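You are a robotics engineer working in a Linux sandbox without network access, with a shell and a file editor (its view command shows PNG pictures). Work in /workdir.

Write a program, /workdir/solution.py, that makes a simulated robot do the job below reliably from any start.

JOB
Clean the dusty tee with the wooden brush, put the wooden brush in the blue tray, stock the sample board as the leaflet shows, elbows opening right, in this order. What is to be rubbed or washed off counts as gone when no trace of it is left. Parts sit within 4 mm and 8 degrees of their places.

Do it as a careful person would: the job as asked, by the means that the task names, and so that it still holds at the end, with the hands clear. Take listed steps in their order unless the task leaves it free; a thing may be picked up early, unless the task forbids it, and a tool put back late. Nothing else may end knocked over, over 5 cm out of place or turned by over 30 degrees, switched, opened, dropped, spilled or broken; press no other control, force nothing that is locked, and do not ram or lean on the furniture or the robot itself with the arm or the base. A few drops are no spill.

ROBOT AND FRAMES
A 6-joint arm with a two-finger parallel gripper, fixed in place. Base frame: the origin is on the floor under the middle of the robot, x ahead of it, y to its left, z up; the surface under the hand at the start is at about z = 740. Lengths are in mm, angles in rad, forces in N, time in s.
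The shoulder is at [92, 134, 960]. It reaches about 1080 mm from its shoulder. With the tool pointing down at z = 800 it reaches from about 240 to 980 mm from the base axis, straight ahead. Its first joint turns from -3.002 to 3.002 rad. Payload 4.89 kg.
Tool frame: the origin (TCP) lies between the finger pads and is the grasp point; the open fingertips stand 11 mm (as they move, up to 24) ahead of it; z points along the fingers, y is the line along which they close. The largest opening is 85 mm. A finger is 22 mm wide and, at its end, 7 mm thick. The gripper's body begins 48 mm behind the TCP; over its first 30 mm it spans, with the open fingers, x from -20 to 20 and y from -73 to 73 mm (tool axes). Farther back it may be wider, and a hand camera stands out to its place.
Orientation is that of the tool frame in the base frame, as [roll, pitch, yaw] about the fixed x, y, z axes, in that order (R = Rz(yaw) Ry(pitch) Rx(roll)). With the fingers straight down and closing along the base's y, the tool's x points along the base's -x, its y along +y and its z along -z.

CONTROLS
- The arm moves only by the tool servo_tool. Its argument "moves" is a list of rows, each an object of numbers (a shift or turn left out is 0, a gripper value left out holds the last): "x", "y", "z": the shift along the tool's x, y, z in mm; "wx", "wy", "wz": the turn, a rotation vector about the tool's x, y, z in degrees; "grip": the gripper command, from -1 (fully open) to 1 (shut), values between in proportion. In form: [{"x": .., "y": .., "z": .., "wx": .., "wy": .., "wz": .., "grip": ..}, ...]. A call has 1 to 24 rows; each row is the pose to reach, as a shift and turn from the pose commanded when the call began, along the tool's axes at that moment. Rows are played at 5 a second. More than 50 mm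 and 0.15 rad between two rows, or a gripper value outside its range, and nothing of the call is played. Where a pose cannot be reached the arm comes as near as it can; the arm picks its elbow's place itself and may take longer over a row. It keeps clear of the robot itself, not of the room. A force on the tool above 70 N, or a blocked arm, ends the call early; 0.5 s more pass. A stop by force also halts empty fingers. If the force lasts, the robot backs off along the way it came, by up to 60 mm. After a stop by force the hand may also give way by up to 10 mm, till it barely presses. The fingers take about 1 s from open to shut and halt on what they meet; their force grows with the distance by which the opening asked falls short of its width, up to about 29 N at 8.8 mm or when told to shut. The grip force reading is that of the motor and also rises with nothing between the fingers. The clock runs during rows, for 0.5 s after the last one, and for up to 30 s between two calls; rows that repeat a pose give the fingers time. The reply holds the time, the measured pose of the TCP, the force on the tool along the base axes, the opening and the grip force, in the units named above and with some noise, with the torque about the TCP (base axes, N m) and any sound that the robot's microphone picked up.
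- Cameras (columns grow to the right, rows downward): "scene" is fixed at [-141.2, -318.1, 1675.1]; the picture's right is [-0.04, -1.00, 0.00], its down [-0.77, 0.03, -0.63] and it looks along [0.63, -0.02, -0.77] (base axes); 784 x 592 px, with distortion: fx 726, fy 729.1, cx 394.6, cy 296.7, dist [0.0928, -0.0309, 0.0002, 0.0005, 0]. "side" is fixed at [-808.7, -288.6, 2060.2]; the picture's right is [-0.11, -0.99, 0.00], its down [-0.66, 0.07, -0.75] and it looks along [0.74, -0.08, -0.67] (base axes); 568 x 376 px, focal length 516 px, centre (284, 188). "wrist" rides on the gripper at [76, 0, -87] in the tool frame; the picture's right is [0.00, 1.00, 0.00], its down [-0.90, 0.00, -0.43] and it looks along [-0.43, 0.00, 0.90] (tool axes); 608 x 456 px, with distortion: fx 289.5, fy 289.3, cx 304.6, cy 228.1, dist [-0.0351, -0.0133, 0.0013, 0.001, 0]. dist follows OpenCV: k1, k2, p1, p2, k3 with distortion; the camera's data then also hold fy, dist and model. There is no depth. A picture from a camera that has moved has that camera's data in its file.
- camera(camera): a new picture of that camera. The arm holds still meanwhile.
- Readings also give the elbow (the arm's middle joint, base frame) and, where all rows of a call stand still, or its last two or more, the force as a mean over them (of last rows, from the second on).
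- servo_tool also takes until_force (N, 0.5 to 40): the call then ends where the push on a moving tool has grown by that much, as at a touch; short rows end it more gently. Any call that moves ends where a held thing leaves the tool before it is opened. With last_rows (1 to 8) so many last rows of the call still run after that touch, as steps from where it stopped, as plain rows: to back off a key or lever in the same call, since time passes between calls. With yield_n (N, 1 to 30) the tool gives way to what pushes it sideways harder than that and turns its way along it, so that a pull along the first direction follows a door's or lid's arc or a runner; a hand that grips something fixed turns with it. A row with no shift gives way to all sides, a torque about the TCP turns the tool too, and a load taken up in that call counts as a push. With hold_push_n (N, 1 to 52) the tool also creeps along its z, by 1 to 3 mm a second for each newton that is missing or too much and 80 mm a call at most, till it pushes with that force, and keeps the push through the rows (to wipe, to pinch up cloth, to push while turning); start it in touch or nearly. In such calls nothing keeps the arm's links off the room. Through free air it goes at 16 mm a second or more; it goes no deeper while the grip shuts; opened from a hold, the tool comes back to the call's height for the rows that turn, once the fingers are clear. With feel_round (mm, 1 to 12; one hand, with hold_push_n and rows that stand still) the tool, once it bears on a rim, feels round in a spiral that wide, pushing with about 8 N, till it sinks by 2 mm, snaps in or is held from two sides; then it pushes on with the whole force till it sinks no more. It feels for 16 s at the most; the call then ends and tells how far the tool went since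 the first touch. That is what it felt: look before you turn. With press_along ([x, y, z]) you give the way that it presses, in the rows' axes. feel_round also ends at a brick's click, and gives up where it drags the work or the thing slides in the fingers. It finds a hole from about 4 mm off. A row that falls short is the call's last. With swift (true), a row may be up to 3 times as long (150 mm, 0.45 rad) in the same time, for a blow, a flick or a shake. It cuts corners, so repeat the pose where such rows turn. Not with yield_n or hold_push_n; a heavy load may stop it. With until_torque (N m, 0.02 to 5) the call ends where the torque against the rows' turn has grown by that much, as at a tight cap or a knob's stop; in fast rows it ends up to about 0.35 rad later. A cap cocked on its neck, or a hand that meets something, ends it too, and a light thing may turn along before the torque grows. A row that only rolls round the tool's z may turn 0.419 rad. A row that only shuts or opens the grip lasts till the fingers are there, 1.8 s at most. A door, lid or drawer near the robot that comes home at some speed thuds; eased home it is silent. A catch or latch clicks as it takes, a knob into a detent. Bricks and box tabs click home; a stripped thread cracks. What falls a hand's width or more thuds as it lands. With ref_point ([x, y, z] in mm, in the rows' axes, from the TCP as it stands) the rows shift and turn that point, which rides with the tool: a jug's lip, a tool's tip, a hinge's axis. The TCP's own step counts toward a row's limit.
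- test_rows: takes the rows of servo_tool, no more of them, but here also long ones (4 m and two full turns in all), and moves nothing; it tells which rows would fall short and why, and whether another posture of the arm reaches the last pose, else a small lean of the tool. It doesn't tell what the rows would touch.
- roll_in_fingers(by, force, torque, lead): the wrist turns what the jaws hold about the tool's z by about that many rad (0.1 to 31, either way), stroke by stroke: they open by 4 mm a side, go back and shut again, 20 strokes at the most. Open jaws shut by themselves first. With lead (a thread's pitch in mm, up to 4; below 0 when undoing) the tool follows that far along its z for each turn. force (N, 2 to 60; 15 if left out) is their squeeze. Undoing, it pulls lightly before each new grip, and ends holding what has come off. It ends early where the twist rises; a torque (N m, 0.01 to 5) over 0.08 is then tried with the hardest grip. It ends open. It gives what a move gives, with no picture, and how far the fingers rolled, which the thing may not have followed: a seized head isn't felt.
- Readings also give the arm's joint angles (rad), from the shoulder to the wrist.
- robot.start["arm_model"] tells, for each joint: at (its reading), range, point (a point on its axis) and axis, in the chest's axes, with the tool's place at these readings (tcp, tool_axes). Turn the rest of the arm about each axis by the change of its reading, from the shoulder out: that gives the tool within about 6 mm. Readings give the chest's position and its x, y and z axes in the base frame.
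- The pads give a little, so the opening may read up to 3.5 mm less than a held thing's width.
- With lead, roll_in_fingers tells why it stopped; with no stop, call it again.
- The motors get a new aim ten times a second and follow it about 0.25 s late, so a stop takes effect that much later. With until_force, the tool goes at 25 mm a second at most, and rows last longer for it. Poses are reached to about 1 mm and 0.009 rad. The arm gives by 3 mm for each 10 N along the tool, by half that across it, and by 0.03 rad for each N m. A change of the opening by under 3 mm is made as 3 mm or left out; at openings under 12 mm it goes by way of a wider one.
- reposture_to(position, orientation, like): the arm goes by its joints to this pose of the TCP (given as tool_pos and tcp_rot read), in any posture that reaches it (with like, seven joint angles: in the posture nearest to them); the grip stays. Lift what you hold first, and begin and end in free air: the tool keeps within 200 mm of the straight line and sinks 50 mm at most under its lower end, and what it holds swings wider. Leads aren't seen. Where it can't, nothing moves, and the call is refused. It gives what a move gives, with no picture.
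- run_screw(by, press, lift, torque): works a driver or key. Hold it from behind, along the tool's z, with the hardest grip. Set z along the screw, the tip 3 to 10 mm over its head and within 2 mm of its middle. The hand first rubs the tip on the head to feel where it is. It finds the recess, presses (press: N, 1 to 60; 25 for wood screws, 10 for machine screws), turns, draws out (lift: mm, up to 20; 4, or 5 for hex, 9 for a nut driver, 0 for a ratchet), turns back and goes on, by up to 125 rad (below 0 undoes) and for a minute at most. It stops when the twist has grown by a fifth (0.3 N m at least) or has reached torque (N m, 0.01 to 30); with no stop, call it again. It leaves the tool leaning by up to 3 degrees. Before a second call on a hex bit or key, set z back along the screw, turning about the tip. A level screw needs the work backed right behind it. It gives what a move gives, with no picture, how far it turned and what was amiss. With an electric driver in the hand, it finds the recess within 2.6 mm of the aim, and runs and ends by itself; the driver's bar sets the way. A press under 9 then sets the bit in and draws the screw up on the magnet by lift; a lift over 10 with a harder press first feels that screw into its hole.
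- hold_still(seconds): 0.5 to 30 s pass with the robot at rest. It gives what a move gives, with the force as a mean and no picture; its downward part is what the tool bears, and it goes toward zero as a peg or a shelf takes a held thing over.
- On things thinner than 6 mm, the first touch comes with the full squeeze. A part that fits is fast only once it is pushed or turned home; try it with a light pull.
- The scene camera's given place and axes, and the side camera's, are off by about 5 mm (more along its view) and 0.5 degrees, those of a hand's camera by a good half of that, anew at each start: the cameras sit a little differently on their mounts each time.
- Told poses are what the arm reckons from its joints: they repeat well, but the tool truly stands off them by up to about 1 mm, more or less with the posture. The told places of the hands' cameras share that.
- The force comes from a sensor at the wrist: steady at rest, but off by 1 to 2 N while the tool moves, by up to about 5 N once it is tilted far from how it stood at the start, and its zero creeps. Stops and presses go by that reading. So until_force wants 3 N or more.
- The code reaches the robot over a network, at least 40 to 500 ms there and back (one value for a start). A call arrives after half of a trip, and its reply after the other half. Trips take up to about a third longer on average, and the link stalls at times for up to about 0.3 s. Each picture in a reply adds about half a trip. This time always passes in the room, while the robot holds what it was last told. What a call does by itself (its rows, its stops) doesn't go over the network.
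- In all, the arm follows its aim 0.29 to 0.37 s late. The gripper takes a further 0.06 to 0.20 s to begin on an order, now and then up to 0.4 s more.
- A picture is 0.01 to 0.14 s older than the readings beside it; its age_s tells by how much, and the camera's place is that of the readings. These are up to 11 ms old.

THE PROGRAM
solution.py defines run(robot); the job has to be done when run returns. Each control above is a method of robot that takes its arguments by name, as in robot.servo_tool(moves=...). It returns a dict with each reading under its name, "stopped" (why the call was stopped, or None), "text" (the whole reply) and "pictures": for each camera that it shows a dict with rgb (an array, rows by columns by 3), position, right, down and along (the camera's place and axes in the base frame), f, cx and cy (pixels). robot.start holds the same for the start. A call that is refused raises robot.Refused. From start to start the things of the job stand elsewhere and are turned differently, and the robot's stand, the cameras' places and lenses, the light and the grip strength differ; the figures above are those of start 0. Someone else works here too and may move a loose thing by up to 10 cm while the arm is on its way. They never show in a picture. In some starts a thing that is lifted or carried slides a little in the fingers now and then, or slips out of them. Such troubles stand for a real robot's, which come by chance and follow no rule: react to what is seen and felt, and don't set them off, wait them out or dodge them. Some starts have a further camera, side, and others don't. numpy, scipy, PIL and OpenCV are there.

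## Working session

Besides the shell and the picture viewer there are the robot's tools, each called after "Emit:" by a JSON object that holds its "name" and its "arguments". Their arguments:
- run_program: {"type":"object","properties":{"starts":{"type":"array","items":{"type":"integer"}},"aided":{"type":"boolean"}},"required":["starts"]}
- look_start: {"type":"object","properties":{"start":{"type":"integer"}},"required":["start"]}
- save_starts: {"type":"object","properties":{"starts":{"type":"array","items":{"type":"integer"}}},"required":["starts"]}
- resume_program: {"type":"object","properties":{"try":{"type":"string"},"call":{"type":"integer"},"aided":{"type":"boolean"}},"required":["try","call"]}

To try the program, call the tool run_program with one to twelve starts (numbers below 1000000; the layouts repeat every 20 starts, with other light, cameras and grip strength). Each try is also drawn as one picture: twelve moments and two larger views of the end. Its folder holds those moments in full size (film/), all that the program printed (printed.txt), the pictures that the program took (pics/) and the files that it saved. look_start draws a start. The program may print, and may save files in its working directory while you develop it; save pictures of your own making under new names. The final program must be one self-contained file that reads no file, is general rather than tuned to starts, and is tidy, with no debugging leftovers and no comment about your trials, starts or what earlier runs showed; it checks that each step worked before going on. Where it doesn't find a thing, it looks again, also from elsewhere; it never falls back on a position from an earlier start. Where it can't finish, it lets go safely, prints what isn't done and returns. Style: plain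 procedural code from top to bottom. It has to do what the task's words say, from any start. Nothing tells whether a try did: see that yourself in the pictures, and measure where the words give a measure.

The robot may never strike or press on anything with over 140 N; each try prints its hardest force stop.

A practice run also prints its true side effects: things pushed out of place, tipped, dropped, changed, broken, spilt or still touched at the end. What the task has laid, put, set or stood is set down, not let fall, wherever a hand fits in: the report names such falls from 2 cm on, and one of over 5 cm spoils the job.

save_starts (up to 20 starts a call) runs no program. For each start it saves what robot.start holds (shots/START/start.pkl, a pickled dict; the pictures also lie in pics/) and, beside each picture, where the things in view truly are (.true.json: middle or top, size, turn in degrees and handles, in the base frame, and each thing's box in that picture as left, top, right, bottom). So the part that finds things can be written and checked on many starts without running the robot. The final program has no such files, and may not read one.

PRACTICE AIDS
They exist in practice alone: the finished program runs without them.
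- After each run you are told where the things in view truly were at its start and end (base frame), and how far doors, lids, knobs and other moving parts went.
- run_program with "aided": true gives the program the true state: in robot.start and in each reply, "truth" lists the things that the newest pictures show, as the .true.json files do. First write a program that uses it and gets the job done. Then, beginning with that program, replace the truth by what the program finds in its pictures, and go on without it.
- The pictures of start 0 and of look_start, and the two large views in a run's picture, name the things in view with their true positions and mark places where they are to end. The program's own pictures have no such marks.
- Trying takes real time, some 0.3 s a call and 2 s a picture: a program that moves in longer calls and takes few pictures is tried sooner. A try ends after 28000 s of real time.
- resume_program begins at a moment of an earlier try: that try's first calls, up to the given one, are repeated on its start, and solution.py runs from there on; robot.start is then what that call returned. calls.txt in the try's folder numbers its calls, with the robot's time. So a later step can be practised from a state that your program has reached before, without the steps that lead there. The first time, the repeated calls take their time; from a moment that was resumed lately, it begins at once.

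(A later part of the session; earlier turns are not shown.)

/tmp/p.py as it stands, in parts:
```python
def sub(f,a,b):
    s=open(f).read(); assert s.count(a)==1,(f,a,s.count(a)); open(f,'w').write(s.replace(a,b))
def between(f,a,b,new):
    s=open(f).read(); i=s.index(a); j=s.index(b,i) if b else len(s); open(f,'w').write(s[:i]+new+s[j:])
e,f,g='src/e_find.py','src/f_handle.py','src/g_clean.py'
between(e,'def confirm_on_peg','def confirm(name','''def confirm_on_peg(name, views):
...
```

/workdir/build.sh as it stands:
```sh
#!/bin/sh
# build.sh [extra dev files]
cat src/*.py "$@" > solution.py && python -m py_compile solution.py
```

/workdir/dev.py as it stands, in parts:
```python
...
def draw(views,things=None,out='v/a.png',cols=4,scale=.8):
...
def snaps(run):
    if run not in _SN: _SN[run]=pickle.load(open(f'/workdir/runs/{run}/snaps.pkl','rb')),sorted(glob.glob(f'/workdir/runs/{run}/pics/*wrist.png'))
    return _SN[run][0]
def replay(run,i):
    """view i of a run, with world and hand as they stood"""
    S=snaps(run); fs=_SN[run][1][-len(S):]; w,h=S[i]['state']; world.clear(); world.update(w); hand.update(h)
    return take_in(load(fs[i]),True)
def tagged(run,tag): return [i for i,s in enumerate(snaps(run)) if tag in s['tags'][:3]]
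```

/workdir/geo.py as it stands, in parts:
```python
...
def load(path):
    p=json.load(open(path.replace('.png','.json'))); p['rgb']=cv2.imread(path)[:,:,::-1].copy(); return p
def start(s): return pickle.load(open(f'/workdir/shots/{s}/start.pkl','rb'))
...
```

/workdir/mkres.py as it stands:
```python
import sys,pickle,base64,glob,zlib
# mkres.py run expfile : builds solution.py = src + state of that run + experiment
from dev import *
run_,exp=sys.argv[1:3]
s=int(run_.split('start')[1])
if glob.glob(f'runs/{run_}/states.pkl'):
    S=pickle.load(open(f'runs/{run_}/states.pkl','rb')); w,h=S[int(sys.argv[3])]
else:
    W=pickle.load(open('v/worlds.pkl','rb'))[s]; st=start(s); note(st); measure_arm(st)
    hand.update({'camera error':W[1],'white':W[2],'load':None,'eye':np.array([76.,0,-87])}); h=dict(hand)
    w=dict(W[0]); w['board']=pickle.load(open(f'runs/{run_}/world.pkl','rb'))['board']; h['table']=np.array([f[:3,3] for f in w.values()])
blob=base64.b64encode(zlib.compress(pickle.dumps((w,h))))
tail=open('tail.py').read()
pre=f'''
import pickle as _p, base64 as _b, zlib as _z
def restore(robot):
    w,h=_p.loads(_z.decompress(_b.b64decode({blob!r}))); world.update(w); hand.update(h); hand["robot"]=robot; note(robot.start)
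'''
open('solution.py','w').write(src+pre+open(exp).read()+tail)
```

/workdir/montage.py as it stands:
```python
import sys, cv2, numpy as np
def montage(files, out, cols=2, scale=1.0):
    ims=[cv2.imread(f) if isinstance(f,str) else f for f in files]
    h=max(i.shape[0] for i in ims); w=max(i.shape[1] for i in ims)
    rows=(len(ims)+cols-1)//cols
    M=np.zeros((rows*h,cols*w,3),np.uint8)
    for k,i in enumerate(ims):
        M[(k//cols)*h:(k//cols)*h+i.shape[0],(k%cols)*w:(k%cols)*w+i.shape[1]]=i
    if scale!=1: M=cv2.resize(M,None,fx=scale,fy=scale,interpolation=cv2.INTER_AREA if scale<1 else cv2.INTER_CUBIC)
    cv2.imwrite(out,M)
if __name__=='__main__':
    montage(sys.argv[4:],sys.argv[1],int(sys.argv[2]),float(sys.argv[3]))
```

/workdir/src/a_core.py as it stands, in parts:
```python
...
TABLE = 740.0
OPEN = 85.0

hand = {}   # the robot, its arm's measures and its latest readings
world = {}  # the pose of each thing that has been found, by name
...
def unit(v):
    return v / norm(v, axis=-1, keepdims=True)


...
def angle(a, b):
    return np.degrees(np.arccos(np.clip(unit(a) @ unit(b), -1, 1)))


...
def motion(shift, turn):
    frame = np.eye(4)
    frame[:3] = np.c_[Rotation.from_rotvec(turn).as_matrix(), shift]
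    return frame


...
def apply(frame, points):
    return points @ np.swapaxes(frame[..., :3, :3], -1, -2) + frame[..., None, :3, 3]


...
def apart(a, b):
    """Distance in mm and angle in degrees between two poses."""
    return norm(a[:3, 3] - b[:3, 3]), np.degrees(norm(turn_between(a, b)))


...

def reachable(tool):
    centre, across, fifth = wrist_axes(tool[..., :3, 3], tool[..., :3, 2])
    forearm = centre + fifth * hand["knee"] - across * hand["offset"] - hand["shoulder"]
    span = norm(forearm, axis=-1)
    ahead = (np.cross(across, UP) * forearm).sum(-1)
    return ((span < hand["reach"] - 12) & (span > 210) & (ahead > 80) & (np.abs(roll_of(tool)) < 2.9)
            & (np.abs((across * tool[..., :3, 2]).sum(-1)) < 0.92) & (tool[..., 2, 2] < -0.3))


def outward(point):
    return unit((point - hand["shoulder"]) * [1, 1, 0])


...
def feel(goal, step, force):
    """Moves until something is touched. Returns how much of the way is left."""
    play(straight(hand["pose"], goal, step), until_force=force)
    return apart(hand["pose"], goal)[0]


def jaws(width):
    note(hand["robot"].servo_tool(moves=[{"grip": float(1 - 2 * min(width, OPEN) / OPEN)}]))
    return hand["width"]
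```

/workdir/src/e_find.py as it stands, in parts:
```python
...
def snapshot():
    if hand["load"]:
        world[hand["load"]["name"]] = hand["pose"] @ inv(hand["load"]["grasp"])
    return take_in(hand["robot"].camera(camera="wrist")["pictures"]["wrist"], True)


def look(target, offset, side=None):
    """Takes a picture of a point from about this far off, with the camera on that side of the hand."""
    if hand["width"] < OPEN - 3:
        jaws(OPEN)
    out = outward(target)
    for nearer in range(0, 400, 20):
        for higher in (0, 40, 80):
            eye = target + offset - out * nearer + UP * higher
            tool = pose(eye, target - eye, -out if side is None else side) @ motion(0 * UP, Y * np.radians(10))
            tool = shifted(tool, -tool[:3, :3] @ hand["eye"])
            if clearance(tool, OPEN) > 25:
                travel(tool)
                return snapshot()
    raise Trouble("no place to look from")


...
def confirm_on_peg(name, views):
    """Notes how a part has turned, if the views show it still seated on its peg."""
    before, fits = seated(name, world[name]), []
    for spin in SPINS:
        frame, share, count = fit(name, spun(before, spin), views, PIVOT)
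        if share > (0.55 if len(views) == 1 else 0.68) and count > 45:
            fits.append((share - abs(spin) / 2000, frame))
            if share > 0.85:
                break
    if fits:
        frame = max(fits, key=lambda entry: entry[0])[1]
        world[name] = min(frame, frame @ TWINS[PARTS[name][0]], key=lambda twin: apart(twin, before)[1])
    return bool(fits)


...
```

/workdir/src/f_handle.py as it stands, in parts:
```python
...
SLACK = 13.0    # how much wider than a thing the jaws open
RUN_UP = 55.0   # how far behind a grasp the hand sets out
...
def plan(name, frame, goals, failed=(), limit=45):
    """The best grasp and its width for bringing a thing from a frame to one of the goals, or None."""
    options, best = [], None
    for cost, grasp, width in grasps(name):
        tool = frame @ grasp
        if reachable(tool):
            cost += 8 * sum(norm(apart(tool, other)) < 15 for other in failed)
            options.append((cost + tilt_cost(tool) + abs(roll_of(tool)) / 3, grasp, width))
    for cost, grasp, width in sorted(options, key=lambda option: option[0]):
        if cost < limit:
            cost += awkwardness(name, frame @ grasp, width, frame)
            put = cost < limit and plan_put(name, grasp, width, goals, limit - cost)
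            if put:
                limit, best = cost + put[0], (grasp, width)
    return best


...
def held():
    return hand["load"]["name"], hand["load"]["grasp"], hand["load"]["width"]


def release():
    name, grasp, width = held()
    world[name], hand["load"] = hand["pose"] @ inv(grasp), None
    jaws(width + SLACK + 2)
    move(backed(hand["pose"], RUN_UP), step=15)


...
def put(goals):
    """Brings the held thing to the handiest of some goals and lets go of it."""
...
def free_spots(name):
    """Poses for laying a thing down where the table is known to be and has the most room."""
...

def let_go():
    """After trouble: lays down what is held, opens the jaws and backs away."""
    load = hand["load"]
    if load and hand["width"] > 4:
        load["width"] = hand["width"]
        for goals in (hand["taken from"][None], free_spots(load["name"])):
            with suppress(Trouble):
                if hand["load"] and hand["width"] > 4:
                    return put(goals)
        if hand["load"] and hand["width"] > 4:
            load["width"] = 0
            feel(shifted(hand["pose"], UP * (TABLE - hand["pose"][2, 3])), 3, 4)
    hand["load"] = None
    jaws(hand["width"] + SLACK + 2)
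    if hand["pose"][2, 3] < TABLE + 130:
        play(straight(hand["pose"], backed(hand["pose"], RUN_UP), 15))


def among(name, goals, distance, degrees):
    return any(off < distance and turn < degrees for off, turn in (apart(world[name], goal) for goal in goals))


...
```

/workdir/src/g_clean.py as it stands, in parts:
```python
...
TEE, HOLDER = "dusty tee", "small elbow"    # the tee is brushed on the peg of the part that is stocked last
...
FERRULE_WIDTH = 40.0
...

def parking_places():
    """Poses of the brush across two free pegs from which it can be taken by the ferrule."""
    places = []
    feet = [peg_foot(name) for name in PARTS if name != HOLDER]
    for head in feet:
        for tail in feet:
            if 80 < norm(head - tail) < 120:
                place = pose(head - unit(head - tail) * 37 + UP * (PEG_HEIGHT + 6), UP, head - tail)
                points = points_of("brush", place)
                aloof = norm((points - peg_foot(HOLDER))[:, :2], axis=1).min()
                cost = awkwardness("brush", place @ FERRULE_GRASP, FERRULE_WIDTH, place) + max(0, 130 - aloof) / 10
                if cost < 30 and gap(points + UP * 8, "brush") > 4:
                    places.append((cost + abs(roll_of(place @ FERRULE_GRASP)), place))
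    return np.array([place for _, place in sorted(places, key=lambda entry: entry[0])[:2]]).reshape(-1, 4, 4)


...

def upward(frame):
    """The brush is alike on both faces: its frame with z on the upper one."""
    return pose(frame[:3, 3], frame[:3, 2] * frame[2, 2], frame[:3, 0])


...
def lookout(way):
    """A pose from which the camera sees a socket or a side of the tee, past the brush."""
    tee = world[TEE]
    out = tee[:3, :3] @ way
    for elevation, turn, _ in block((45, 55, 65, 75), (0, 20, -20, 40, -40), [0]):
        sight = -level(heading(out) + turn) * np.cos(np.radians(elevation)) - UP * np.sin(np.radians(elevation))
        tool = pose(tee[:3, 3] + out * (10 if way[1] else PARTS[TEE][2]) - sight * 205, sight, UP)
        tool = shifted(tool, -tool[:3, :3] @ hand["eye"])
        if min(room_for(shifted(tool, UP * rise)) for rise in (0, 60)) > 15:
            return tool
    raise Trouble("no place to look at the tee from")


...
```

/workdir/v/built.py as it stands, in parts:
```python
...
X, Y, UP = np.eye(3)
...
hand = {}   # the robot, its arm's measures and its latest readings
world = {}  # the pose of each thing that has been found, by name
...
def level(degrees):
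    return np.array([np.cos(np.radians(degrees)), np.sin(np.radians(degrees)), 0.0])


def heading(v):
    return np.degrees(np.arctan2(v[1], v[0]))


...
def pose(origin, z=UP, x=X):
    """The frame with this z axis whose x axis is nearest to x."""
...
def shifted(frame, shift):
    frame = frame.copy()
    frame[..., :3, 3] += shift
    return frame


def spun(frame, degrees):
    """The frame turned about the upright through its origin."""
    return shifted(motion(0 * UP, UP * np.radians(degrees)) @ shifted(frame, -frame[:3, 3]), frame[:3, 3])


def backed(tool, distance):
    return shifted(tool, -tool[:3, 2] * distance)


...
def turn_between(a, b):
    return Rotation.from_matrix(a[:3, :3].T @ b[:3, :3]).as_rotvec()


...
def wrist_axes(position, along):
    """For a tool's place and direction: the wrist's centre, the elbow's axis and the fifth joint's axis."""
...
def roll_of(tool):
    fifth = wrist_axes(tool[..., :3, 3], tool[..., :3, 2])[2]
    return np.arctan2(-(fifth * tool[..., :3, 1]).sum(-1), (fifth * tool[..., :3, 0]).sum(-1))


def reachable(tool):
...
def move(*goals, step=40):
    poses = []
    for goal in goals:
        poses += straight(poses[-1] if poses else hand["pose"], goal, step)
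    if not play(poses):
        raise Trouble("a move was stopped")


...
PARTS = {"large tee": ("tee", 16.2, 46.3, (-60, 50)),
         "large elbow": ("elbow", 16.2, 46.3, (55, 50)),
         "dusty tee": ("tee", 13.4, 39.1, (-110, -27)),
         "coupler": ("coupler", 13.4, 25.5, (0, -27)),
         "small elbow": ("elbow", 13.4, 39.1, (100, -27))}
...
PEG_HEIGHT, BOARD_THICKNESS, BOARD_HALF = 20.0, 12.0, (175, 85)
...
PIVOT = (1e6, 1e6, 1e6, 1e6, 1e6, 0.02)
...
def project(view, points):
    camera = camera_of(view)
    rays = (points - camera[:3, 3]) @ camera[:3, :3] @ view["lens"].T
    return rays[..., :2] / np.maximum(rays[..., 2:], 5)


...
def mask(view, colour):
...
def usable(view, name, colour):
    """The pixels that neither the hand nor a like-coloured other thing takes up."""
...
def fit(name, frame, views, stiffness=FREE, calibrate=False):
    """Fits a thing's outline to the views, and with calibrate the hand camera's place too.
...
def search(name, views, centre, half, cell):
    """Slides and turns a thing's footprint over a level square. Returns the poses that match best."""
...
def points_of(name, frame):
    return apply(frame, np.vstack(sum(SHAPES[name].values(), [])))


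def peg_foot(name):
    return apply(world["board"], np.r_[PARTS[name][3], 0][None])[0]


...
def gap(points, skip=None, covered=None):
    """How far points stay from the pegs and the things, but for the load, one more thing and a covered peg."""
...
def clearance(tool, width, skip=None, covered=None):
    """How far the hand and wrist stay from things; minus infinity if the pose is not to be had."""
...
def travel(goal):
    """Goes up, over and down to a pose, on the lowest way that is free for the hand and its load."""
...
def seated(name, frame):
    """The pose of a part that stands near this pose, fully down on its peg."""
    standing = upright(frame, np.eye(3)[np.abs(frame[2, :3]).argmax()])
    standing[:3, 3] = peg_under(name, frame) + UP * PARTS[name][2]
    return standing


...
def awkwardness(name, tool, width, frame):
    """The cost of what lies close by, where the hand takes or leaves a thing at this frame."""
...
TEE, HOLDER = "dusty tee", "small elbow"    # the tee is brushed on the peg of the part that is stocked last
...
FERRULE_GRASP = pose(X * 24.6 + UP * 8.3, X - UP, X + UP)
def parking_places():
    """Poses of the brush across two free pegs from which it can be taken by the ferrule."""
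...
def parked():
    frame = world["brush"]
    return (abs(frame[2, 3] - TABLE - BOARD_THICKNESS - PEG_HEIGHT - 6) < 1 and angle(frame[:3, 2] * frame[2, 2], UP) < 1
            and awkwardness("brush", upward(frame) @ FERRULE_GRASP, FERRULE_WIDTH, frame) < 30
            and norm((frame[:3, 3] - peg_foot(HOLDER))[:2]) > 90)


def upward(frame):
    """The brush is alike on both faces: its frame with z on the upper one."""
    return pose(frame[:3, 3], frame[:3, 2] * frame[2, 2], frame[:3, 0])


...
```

```bash
cd /workdir && sed -n '60,69p' runs/047_start115/calls.txt | cut -c1-200; cat > t22.py <<'E'
from dev import *
np.set_printoptions(precision=2,suppress=True)
S=pickle.load(open('runs/047_start115/states.pkl','rb'))
for c in range(59,68): print(c,S[c][1]['pose'][:3,3].round(1),S[c][1]['pose'][:3,2].round(2),S[c][1]['width'],round(float(roll_of(S[c][1]['pose'])),2))
w,h=S[62]; world.update(w); hand.update(h); print('reach', hand['reach'], reachable(backed(hand['pose'],55)))
run='047_start108'; v=replay(run,len(snaps(run))-1); F=world['brush']; print(parked(), awkwardness('brush',upward(F)@FERRULE_GRASP,40,F),[ (p[:3,3].round(),round(heading(p[:3,0])),awkwardness('brush',p@FERRULE_GRASP,40,p),roll_of(p@FERRULE_GRASP).round(2)) for p in parking_places()],roll_of(F@FERRULE_GRASP))
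run='047_start110'; ims=[]
for i in tagged(run,'inspect')[-2:]:
    v=replay(run,i); F=world[TEE]; print([np.round(fit(TEE,spun(seated(TEE,F),s),[v],PIVOT)[1:],2).tolist() for s in (0,30)]); ims+=draw([v],{TEE:F},None)
ims[1]=cv2.cvtColor((mask(v,'grey')*120+usable(v,TEE,'grey')*100).astype(np.uint8),cv2.COLOR_GRAY2BGR)
montage([im[:330,120:490] for im in ims],'v/a.png',2,1.2)
E
python t22.py
```

```text
60 147.1 s servo_tool
61 166.5 s servo_tool
62 168.9 s servo_tool
63 171.1 s servo_tool
64 173.0 s servo_tool
65 174.5 s servo_tool
66 176.3 s servo_tool
67 177.7 s servo_tool
68 179.7 s servo_toolTraceback (most recent call last):
  File "/workdir/t22.py", line 4, in <module>
    for c in range(59,68): print(c,S[c][1]['pose'][:3,3].round(1),S[c][1]['pose'][:3,2].round(2),S[c][1]['width'],round(float(roll_of(S[c][1]['pose'])),2))
                                                                                                                              ~~~~~~~^^^^^^^^^^^^^^^^^
  File "built", line 112, in roll_of
  File "built", line 103, in wrist_axes
KeyError: 'length'
```

View /workdir/v/a.png

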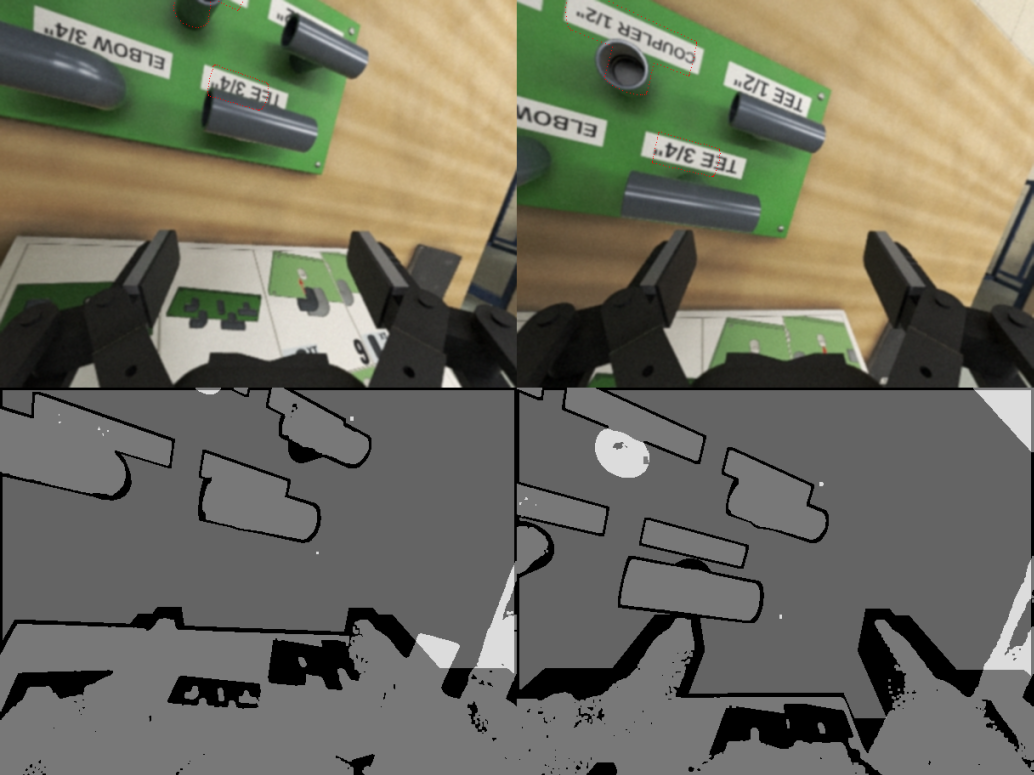

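```bash
cd /workdir && sed -i "s/^for c in range(59,68)/hand.update(S[59][1])\nfor c in range(59,68)/" t22.py && python t22.py
```

```text
59 [ 596.4 -321.2  859. ] [ 0.91 -0.24 -0.34] 26.4 -0.31
60 [ 595.2 -321.4  842.4] [ 0.91 -0.25 -0.34] 26.4 -0.31
61 [ 596.5 -320.1  824.3] [ 0.91 -0.28 -0.32] 26.4 -0.29
62 [ 596.4 -320.2  824.4] [ 0.91 -0.28 -0.32] 41.2 -0.3
63 [ 555.4 -302.6  837. ] [ 0.91 -0.26 -0.32] 41.2 -0.33
64 [ 555.4 -302.6  836.8] [ 0.91 -0.26 -0.32] 56.4 -0.33
65 [ 555.4 -302.6  836.8] [ 0.91 -0.26 -0.32] 56.4 -0.33
66 [ 555.4 -302.6  836.8] [ 0.91 -0.26 -0.32] 71.3 -0.33
67 [ 555.4 -302.6  836.8] [ 0.91 -0.26 -0.32] 71.3 -0.33
reach 816.9917050506915 True
False 0.0 [(array([ 803., -266.,  778.]), -78, 0.0, np.float64(-2.3)), (array([ 720., -326.,  778.]), 99, 0.0, np.float64(0.49))] 0.4854076472072357
[[1.0, 41.0], [0.08, 59.0]]
[[1.0, 45.0], [0.08, 60.0]]
```

View /workdir/v/a.png

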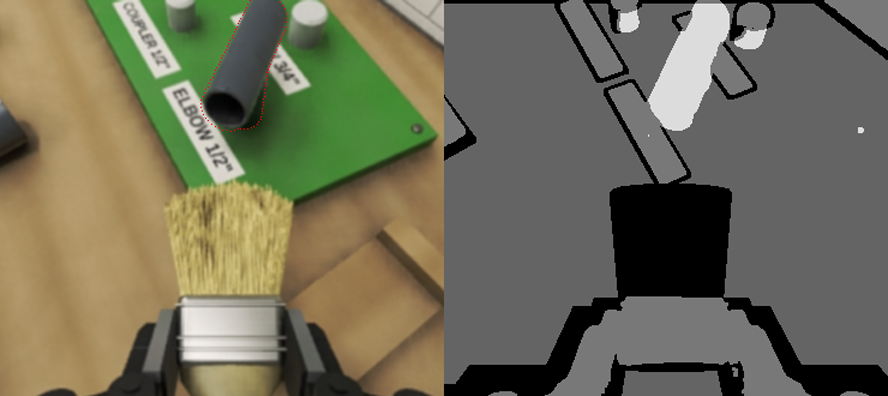

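```bash
cd /workdir && f(){ sed -E 's/ p[0-9]+\]/]/; s/the commanded pose.*one//; s/stopped: stopped in//; s/ up\[/ [/' | cut -c1-${1:-110}; }; for s in 103 106 109; do echo == $s; grep -B3 -A11 "no way to put" runs/047_start$s/log.txt | grep -v "put $\|let_go\|take_stock\|no way\|marks\|shade" | f | head -${N:-14}; done; echo == 103b; grep -B4 -A2 "large elbow has moved\|met something" runs/047_start103/log.txt | grep -v "let_go\|take_st" | f; python - <<'E'
import pickle,numpy as np
S=pickle.load(open('/workdir/runs/047_start101/states.pkl','rb'))
for c in range(629,635): print(c,S[c][1]['pose'][:3,3].round(1),S[c][1]['pose'][:3,2].round(2),S[c][1]['width'])
E
```

```text
== 103
[629 c306] TROUBLE in travel the brush slipped
[634 c307]    row 20: touch [-2.0, -2.7, 0.3] w 0.0
[634 c307] feel -> left 69.0 F [-2.0, -2.7, 0.3]
[645 c316] locate -> brush [759.6, -281.1, 778.0] x101.8 [0.0, -0.0, 1.0]
[653 c322] locate -> dusty tee [607.9, -396.2, 791.1] x178.6 [-0.0, 0.0, 1.0]
[653 c322] pick brush tilt 45 w 40.0
[662 c326] feel -> left 0.7 F [-2.3, -2.8, -0.4]
[664 c327] pick -> w 40.0
[666 c328] dust_off {'way': array([-0., -1., -0.]), 'rounds': 1, 'tries': 1, 'dusty': np.float32(0.44767585)}
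[674 c331] inspect -> [607.9, -396.2, 791.1] x-176.2 [-0.0, -0.0, 1.0]
== 106
[240 c104] TROUBLE in travel the brush slipped
[248 c106]    row 7: touch [1.5, -1.2, 1.0] w 0.0
[248 c106] feel -> left 38.0 F [1.5, -1.2, 1.0]
[294 c133] locate -> brush [790.6, -352.8, 759.4] x-133.7 [0.01, 0.1, 1.0]
[294 c133] pick brush tilt 6 w 17.5
[306 c137] feel -> left 0.6 F [0.6, -0.5, 0.0]
[308 c138] pick -> w 15.6
[309 c139]    row 3: the held thing left the tool;  [0.6, 0.3, -0.3] w 0.0
[309 c139] TROUBLE in put the brush slipped
--
[1319 c531]    row 3: the held thing left the tool;  [1.3, -1.3, -0.1] w 18.7
[1322 c532]    row 11: touch [1.4, -0.6, 1.1] w 0.0
[1322 c532] feel -> left 56.4 F [1.4, -0.6, 1.1]
[1372 c559] locate -> brush [755.1, -347.4, 759.8] x-88.4 [0.02, -0.02, 1.0]
== 109
[242 c106] TROUBLE in travel the brush slipped
[246 c107]    row 19: touch [-0.4, 0.2, 1.0] w 0.0
[246 c107] feel -> left 67.5 F [-0.4, 0.2, 1.0]
[291 c134] locate -> brush [711.5, -372.7, 777.5] x-140.7 [0.01, 0.14, 0.99]
[291 c134] pick brush tilt 8 w 40
[304 c138] feel -> left 0.3 F [-0.4, 0.1, -0.1]
[305 c139] pick -> w 41.2
[315 c142]    row 19: touch [-0.5, -0.1, 0.3] w 41.2
[315 c142] feel -> left 3.4 F [-0.5, -0.1, 0.3]
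== 103b
[54 c29] locate -> brush [333.6, -428.1, 761.7] x95.5 [-0.17, -0.02, 0.99]
[54 c29] pick brush tilt 10 w 40
[62 c33]    row 17: touch [0.4, 1.2, 1.7] w 53.2
[62 c33] feel -> left 11.9 F [0.4, 1.2, 1.7]
[62 c33] TROUBLE in pick the fingers met something beside the brush
[72 c42] locate -> brush [333.5, -428.0, 761.9] x95.6 [-0.16, -0.04, 0.99]
[72 c42] pick brush tilt 11 w 40
[81 c46]    row 18: touch [-1.0, -1.3, 1.5] w 53.2
[81 c46] feel -> left 11.3 F [-1.0, -1.3, 1.5]
[81 c46] TROUBLE in pick the fingers met something beside the brush
[91 c55] locate -> brush [333.5, -428.0, 761.5] x95.7 [-0.16, -0.03, 0.99]
--
[1182 c573] put -> 
[1192 c580] locate -> large tee [775.5, -337.6, 798.3] x-134.0 [-0.0, 0.0, 1.0]
[1199 c586] locate -> large elbow [576.7, -218.8, 756.2] x156.6 [0.0, -1.0, -0.0]
[1199 c586] pick large elbow tilt 35 w 32.4
[1204 c588] TROUBLE in pick the large elbow has moved
[1217 c596] locate -> large elbow [576.6, -218.8, 756.2] x156.8 [0.0, -1.0, -0.0]
629 [ 756.4 -318.9  821.5] [ 0.01  0.01 -1.  ] 26.6
630 [ 756.  -318.9  804.9] [ 0.01  0.01 -1.  ] 26.6
631 [ 756.2 -318.9  805. ] [ 0.01  0.01 -1.  ] 42.2
632 [ 750.6 -321.5  855.7] [-0.01  0.   -1.  ] 42.2
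633 [ 750.9 -321.6  854.9] [-0.01  0.   -1.  ] 57.0
634 [ 751.4 -321.7  910.1] [-0.01  0.   -1.  ] 57.0
```

```bash
cd /workdir && cat > slips.py <<'E'
import re,sys,glob
for d in sys.argv[1:]:
    L=open(d+'/log.txt').read().split('\n'); T=lambda l:int(l[1:].split()[0])
    for i,l in enumerate(L):
        if 'slipped' in l and 'TROUBLE' in l:
            p=max(j for j in range(i) if re.search(r'\] pick \w',L[j])); m=[x.split('-> ')[1] for x in L[p:i] if 'brush_marks' in x]
            prev=[x for x in L[p:i] if 'stopped' not in x][-1]
            print(d[-8:],T(l),'since pick',T(l)-T([x for x in L[p:i] if 'pick ->' in x][0]),L[p].split('] ')[1][5:],'|',m[:1],m[-1:],'|',prev.split('] ')[1][:14],T(l)-T(prev),'s |',re.sub(r'.*stopped in (row \d+).*one (.*)',r'\1 \2',L[i-1])[:40])
E
python slips.py runs/047_* runs/046_start12; cat > e2.py <<'E'
def run(robot):
    restore(robot)
    print(robot._r.test_rows(moves=[{"z":-20}])["text"][:500]); print(robot.start["joint angles"], robot.start["elbow"])
E
python mkres.py 047_start115 e2.py 63
```

```text
start101 894 since pick 5 brush tilt 45 w 40.0 | [] [] | dust_off {'way 4 s | row 17 [0.3, 0.4, -0.5] w 3.7
start102 950 since pick 50 brush tilt 45 w 40.0 | ['38.4 61.2'] ['44.1 63.3'] | put  6 s | row 17 [-0.8, -0.3, 0.3] w 0.0
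start103 629 since pick 3 brush tilt 45 w 40.0 | [] [] | dust_off {'way 2 s | row 3 [-2.1, -2.2, -1.0] w 4.3
start103 1033 since pick 3 brush tilt 0 w 17.5 | [] [] | put  3 s | row 4 [0.5, -0.7, 0.0] w 0.0
start106 240 since pick 70 brush tilt 45 w 40.0 | ['39.1 58.8'] ['39.1 62.8'] | brush_socket - 1 s | row 4 [0.9, -1.0, -0.1] w 6.7
start106 309 since pick 1 brush tilt 6 w 17.5 | [] [] | put  1 s | row 3 [0.6, 0.3, -0.3] w 0.0
start109 242 since pick 73 brush tilt 45 w 40.0 | ['37.8 55.9'] ['38.5 57.1'] | shade_of -> 0. 4 s | row 8 [-1.0, 0.8, 0.6] w 9.2
start109 737 since pick 76 brush tilt 45 w 40.0 | ['37.0 58.7'] ['40.8 59.2'] | put  6 s | row 1 [-1.7, 0.9, 2.3] w 0.0
start116 991 since pick 3 brush tilt 20 w 17.5 | [] [] | put  3 s | row 3 [0.2, 0.6, -1.1] w 0.0
_start12 548 since pick 4 brush tilt 45 w 40.0 | [] [] | dust_off {'way 2 s | row 9 [1.9, 0.5, 0.7] w 0.0
```

Emit:
{"name": "resume_program", "arguments": {"try": "047_start115", "call": 63}}

```text
start 115: the program ran to its end; ended at 172 s after 1 calls; force stops 0; side effects: none; picture: runs/048_start115/film.png
truly, at the start (base frame, mm): wooden brush middle [504.0, -512.0, 765.0], turned 16.0 degrees; dusty tee middle [517.0, -144.0, 753.0], turned 143.0 degrees; sample tray top [453.0, -551.0, 744.0], turned -132.0 degrees; large sample tee middle [862.0, 42.0, 756.0], turned 145.0 degrees; large sample elbow middle [568.0, -228.0, 756.0], turned -152.0 degrees; small sample coupler middle [612.0, -109.0, 753.0], turned -4.0 degrees; small sample elbow middle [744.0, -23.0, 753.0], turned -54.0 degrees
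truly, at the end (base frame, mm): wooden brush middle [770.0, -229.0, 778.0], turned -78.0 degrees; dusty tee middle [605.0, -339.0, 791.0], turned 63.0 degrees; sample tray top [453.0, -551.0, 744.0], turned -132.0 degrees; large sample tee middle [862.0, 42.0, 756.0], turned 145.0 degrees; large sample elbow middle [568.0, -228.0, 756.0], turned -152.0 degrees; small sample coupler middle [612.0, -109.0, 753.0], turned -4.0 degrees; small sample elbow middle [744.0, -23.0, 753.0], turned -54.0 degrees; brush rest middle [523.0, -457.0, 750.0], turned -32.0 degrees; blue tray middle [453.0, -551.0, 750.0], turned -132.0 degrees; sample board leaflet middle [841.0, -475.0, 873.0], turned -137.0 degrees
would fall short: row 1 (row 1: the arm would meet the robot's body; short by 20.0 mm and 0.0 rad; no clear posture reaches the last pose from here; it does with the tool turned by [0.0, 0.192, -0.175] rad about the base axes)
[-1.096, 0.934, 0.0, 2.327, 4.376, 0.799, -0.326] [222.0, -300.9, 1213.1]
end t 171 calls 0 pics 0 real 0
```

```bash
cd /workdir && cat > e2.py <<'E'
import re
def run(robot):
    restore(robot)
    move(shifted(hand["pose"], UP*120))
    R=[]
    for bearing in (-65,-50,-35,-20,0,15):
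      for tilt,az in ((0,0),(45,0),(70,0),(60,50),(60,-50),(45,100),(45,-100)):
        for z in (790,850):
            d=level(bearing); along=level(bearing+az)*np.sin(np.radians(tilt))-UP*np.cos(np.radians(tilt))
            P=[]
            for r in range(720,290,-20):
                p=d*r+UP*z; P.append(pose(p,along,wrist_axes(p,along)[2]))
            rows=[]
            for goal in P:
                shift=(goal[:3,3]-hand["pose"][:3,3])@hand["pose"][:3,:3]; turn=np.degrees(turn_between(hand["pose"],goal))
                rows.append(dict(zip(("x","y","z","wx","wy","wz"),np.r_[shift,turn].tolist())))
            try: t=robot._r.test_rows(moves=rows)["text"]
            except Exception as e: t="ERR"+str(e)
            R.append((bearing,tilt,az,z,t,P))
    _pk.dump(R,open("probe.pkl","wb"))
E
python mkres.py 047_start115 e2.py 63
```

```text
(no output)
```

Emit:
{"name": "resume_program", "arguments": {"try": "047_start115", "call": 63}}

```text
start 115: the program ran to its end; ended at 219 s after 85 calls; force stops 0; side effects: none; picture: runs/049_start115/film.png
truly, at the start (base frame, mm): wooden brush middle [504.0, -512.0, 765.0], turned 16.0 degrees; dusty tee middle [517.0, -144.0, 753.0], turned 143.0 degrees; sample tray top [453.0, -551.0, 744.0], turned -132.0 degrees; large sample tee middle [862.0, 42.0, 756.0], turned 145.0 degrees; large sample elbow middle [568.0, -228.0, 756.0], turned -152.0 degrees; small sample coupler middle [612.0, -109.0, 753.0], turned -4.0 degrees; small sample elbow middle [744.0, -23.0, 753.0], turned -54.0 degrees
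truly, at the end (base frame, mm): wooden brush middle [770.0, -229.0, 778.0], turned -78.0 degrees; dusty tee middle [605.0, -339.0, 791.0], turned 63.0 degrees; sample tray top [453.0, -551.0, 744.0], turned -132.0 degrees; large sample tee middle [862.0, 42.0, 756.0], turned 145.0 degrees; large sample elbow middle [568.0, -228.0, 756.0], turned -152.0 degrees; small sample coupler middle [612.0, -109.0, 753.0], turned -4.0 degrees; small sample elbow middle [744.0, -23.0, 753.0], turned -54.0 degrees; brush rest middle [523.0, -457.0, 750.0], turned -32.0 degrees; blue tray middle [453.0, -551.0, 750.0], turned -132.0 degrees; sample board leaflet middle [841.0, -475.0, 873.0], turned -137.0 degrees
end t 173 calls 1 pics 0 real 21
```

```bash
cd /workdir && cat > t23.py <<'E'
from dev import *
import re
hand.update(pickle.load(open('runs/047_start115/states.pkl','rb'))[63][1]); print(hand['length'],hand['knee'],hand['offset'],hand['shoulder'])
def joints(T):
    c,a,f=wrist_axes(T[:3,3],T[:3,2]); return c+np.array([0*f,f*hand['knee'],f*hand['knee']-a*hand['offset']])
print('115',joints(hand['pose']).round())
R=pickle.load(open(sorted(glob.glob('runs/049_*/probe.pkl'))[-1],'rb')); print(R[3][4][:200])
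for b,t,az,z,txt,P in R:
    m=re.search(r'row (\d+): ([^;]*)',txt)
    if m:
        k=int(m[1])-1; T=P[k]
        if reachable(T) and z==790: print(b,t,az,'r',720-20*k,m[2][-14:],joints(T)[[0,2]].round().astype(int).tolist())
E
python t23.py
```

```text
242.07611662662998 100.00472795204112 134.01780613896824 [6.010e+01 3.000e-01 9.601e+02]
115 [[ 334. -240.  913.]
 [ 314. -201.  823.]
 [ 195. -263.  823.]]
would fall short: row 15, 16, 17, 18, 19, 20, 21, 22 (row 15: the arm would meet the robot's body; short by 16.0 mm and 0.052 rad; no clear posture reaches the last pose from here; it does with the to
-65 70 0 r 580 e robot's body [[149, -319, 873], [22, -261, 781]]
-65 60 50 r 540 e robot's body [[26, -435, 911], [-61, -294, 933]]
-65 60 -50 r 520 e robot's body [[308, -281, 911], [161, -269, 834]]
-65 45 100 r 420 e robot's body [[37, -479, 961], [-64, -362, 1024]]
-50 70 0 r 600 e robot's body [[239, -285, 873], [101, -267, 781]]
-50 60 50 r 460 e robot's body [[86, -352, 911], [-14, -227, 958]]
-50 60 -50 r 480 e robot's body [[345, -161, 911], [199, -189, 834]]
-50 45 100 r 300 e robot's body [[83, -361, 961], [-22, -250, 1029]]
-35 70 0 r 620 e robot's body [[322, -225, 873], [184, -250, 780]]
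-35 60 -50 r 440 e robot's body [[342, -44, 911], [209, -112, 835]]
-20 70 0 r 580 e robot's body [[331, -121, 873], [203, -175, 781]]
0 70 0 r 560  the shoulder) [[333, 0, 873], [233, -98, 781]]
15 70 0 r 560  the shoulder) [[321, 86, 873], [259, -38, 780]]
```

```bash
cd /workdir && cat > /tmp/q.py <<'E'
exec(open('/tmp/p.py').read().split("e,f,g=")[0]); a,e,f,g='src/a_core.py','src/e_find.py','src/f_handle.py','src/g_clean.py'
between(a,'def reachable','def outward','''def reachable(tool):
    centre, across, fifth = wrist_axes(tool[..., :3, 3], tool[..., :3, 2])
    fourth = centre + fifth * hand["knee"] - across * hand["offset"]
    span = norm(fourth - hand["shoulder"], axis=-1)
    ahead = (np.cross(across, UP) * (fourth - hand["shoulder"])).sum(-1)
    off_body = norm(np.maximum(np.abs(fourth[..., :2]) - BODY_HALF, 0), axis=-1)
    return ((span < hand["reach"] - 12) & (span > 210) & (ahead > 80) & ((off_body > 85) | (fourth[..., 2] > 1020))
            & (np.abs(roll_of(tool)) < 2.9) & (np.abs((across * tool[..., :3, 2]).sum(-1)) < 0.92)
            & (tool[..., 2, 2] < -0.3))


''')
sub(a,'OPEN = 85.0\n','OPEN = 85.0\nBODY_HALF = (150, 215)  # half the robot\'s body along x and y\n')
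sub(e,'count > 45','count > 25 + 10 * len(views[1:3])')
sub(e,'''            if clearance(tool, OPEN) > 25:
                travel(tool)
                return snapshot()
''','''            if clearance(tool, OPEN) > 25:
                with suppress(Trouble):
                    travel(tool)
                    return snapshot()
''')
sub(f,'sum(norm(apart(tool, other)) < 15 for','sum(apart(tool, other)[0] < 10 for')
sub(f,'''def release():
    name, grasp, width = held()
    world[name], hand["load"] = hand["pose"] @ inv(grasp), None
    jaws(width + SLACK + 2)
    move(backed(hand["pose"], RUN_UP), step=15)
''','''def back_off():
    """Opens the jaws a little and draws the hand back, as far as the arm can."""
    hand["load"] = None
    jaws(hand["width"] + SLACK + 2)
    if hand["pose"][2, 3] < TABLE + 130:
        with suppress(Trouble):
            move(backed(hand["pose"], RUN_UP), step=15)


def release():
    name, grasp, _ = held()
    world[name] = hand["pose"] @ inv(grasp)
    back_off()
''')
between(f,'def let_go','def among','''def let_go():
    """After trouble: puts what is held back where it came from, or else on the table, and backs away."""
    load = hand["load"]
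    if load and jaws(0) > 4:
        load["width"] = hand["width"]
        for goals in (hand["taken from"][None], free_spots(load["name"])):
            with suppress(Trouble):
                if jaws(0) > 4:
                    return put(goals)
        with suppress(Trouble):
            if jaws(0) > 4:
                feel(shifted(hand["pose"], UP * (TABLE - hand["pose"][2, 3])), 3, 4)
    back_off()


''')
between(g,'def parking_places','def upward','''def parking_cost(place):
    """How badly the brush lies here for being taken by the ferrule and for keeping out of the tee's way."""
    points = points_of("brush", place)
    if gap(points + UP * 8, "brush") < 3:
        return np.inf
    aloof = norm((points - peg_foot(HOLDER))[:, :2], axis=1).min()
    return awkwardness("brush", place @ FERRULE_GRASP, FERRULE_WIDTH, place) + (max(0, 130 - aloof) / 15) ** 2


def parking_places():
    """The best poses of the brush across two free pegs."""
    feet = [peg_foot(name) for name in PARTS if name != HOLDER]
    places = [pose(head - unit(head - tail) * 37 + UP * (PEG_HEIGHT + 6), UP, head - tail)
              for head in feet for tail in feet if 80 < norm(head - tail) < 120]
    places = [place for place in places if parking_cost(place) < 30]
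    places.sort(key=lambda place: parking_cost(place) + abs(roll_of(place @ FERRULE_GRASP)))
    return np.array(places[:2]).reshape(-1, 4, 4)


def parked():
    frame = upward(world["brush"])
    lies_level = abs(frame[2, 3] - TABLE - BOARD_THICKNESS - PEG_HEIGHT - 6) < 1 and angle(frame[:3, 2], UP) < 1
    return lies_level and parking_cost(frame) < 45


''')
sub(g,'''        tool = shifted(tool, -tool[:3, :3] @ hand["eye"])
''','''        tool = tool @ motion(0 * UP, Y * np.radians(4))
        tool = shifted(tool, -tool[:3, :3] @ hand["eye"])
''')
E
python /tmp/q.py; (python plantest.py 0 1 2 3 4 5 6 7 8 9 > /tmp/a.txt & python plantest.py 10 11 12 13 14 15 16 17 18 19 > /tmp/b.txt; wait; cat /tmp/a.txt /tmp/b.txt | sed -E 's/(brush|dusty t|large t|large e|small e|coupler)://g; s/a0//g; s/45>45/-/g' | cut -c1-150)
python - <<'E'
from dev import *
for run in ('047_start110','047_start108'):
    i=tagged(run,'inspect')[-1] if '110' in run else 20
    v=replay(run,i)
    if '110' in run:
        T=lookout(X); v['frame']=T@inv(hand['pose'])@v['frame']; print(project(v,apply(world[TEE],np.array([[39.,0,-13],[-39,0,13]]))),project(v,apply(T@inv(FERRULE_GRASP),np.array([[99.,0,6]]))))
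    else: print(parked(),[round(parking_cost(p),1) for p in parking_places()])
E
```

```text
0 16>0 - - - - 0>0a3 0>0 40>50 40>50 0>0 0>0 - 35>55 4242 11s
1 2>0 - - - - 0>0 0>0 36>50 -a2 0>0 0>0 40>50 35>55 4305 10s
2 12>0 - - - - 0>0a3 0>0 40>50 30>60 0>0 0>0 - 35>55 4370 11s
3 14>20 35>55 - - - 0>0a3 0>0 - 27>55 0>0 0>0 - 35>55 4179 11s
4 26>20 35>55 - - - 0>0a3 0>0 - 40>50 0>0 0>0 35>55 35>55 4214 10s
5 38a3>35a9 - - - - 0>0a3 0>0 40>50 35>55 0>0 0>0 35>55 35>55 4357 14s
6 2>10a1 - - - - 0>0a3 0>0 -a4 -a2 0>0 0>0 - 35>55 4216 11s
7 6>0 - - - - 0>0a3 0>0 0>0STAGE - 40>50 0>0 0>0 40>50 35>55 4361 27s
8 6>0 - - - - 0>0a3 0>0 30>60 0>0 40>50 0>0 0>0 40>50 35>55 4440 12s
9 8>0 - - - - 0>0 0>0 40>50 -a2 0>0 0>0 - 35>55 4341 10s
10 8>20 35>55 - - - 0>0a3 0>0 30>60 0>0 30>60 0>0 0>0 - 35>55 4468 12s
11 12>0 - - - - 0>0 0>0 20>20STAGE 40>50 -a2 0>0 0>0 40>50 35>55 4397 28s
12 1>0 - - - - 0>0 0>0 40>50 -a2 0>0 0>0 40>50 35>55 4284 11s
13 11a13>30 - - - - 0>0a3 0>0 -a5 -a2 0>0 0>0 40>50 35>55 4421 13s
14 9a8>10 35>55 - - - 0>0a3 0>0 - 30>60 0>0 0>0 35>55 30>60 0>0 4404 13s
15 3>0 20>70 - - - 0>0a3 0>0 30>60 0>0 40>50a1 0>0 0>0 - 35>55 4500 13s
16 3>0 - - - - 0>0a3 0>0 40>50 35>55 0>0 0>0 35>55 30>60 0>0 4482 12s
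17 17>20 - - - - 0>0a3 0>0 0>0STAGE 40>50 35>55 0>0 0>0 - 30>60 0>0 4396 29s
18 2>0 - - - - 0>0a3 0>0 0>0STAGE 40>50 40>50 0>0 0>0 40>50 30>60 0>0 4474 27s
19 7>0 35>55 - - - 0>0a3 0>0 0>0STAGE 40>50 40>50 0>0 0>0 35>55 35>55 4291 31s
[[305.50458012 130.05259307]
 [341.65949954  27.17722609]] [[308.6005358  150.90662513]]
True [0.0, np.float64(12.1)]
```

```bash
cd /workdir && sed -i 's/Y \* np.radians(4))/Y * np.radians(2.5))/' src/g_clean.py && ./build.sh tail.py
```

```text
(no output)
```

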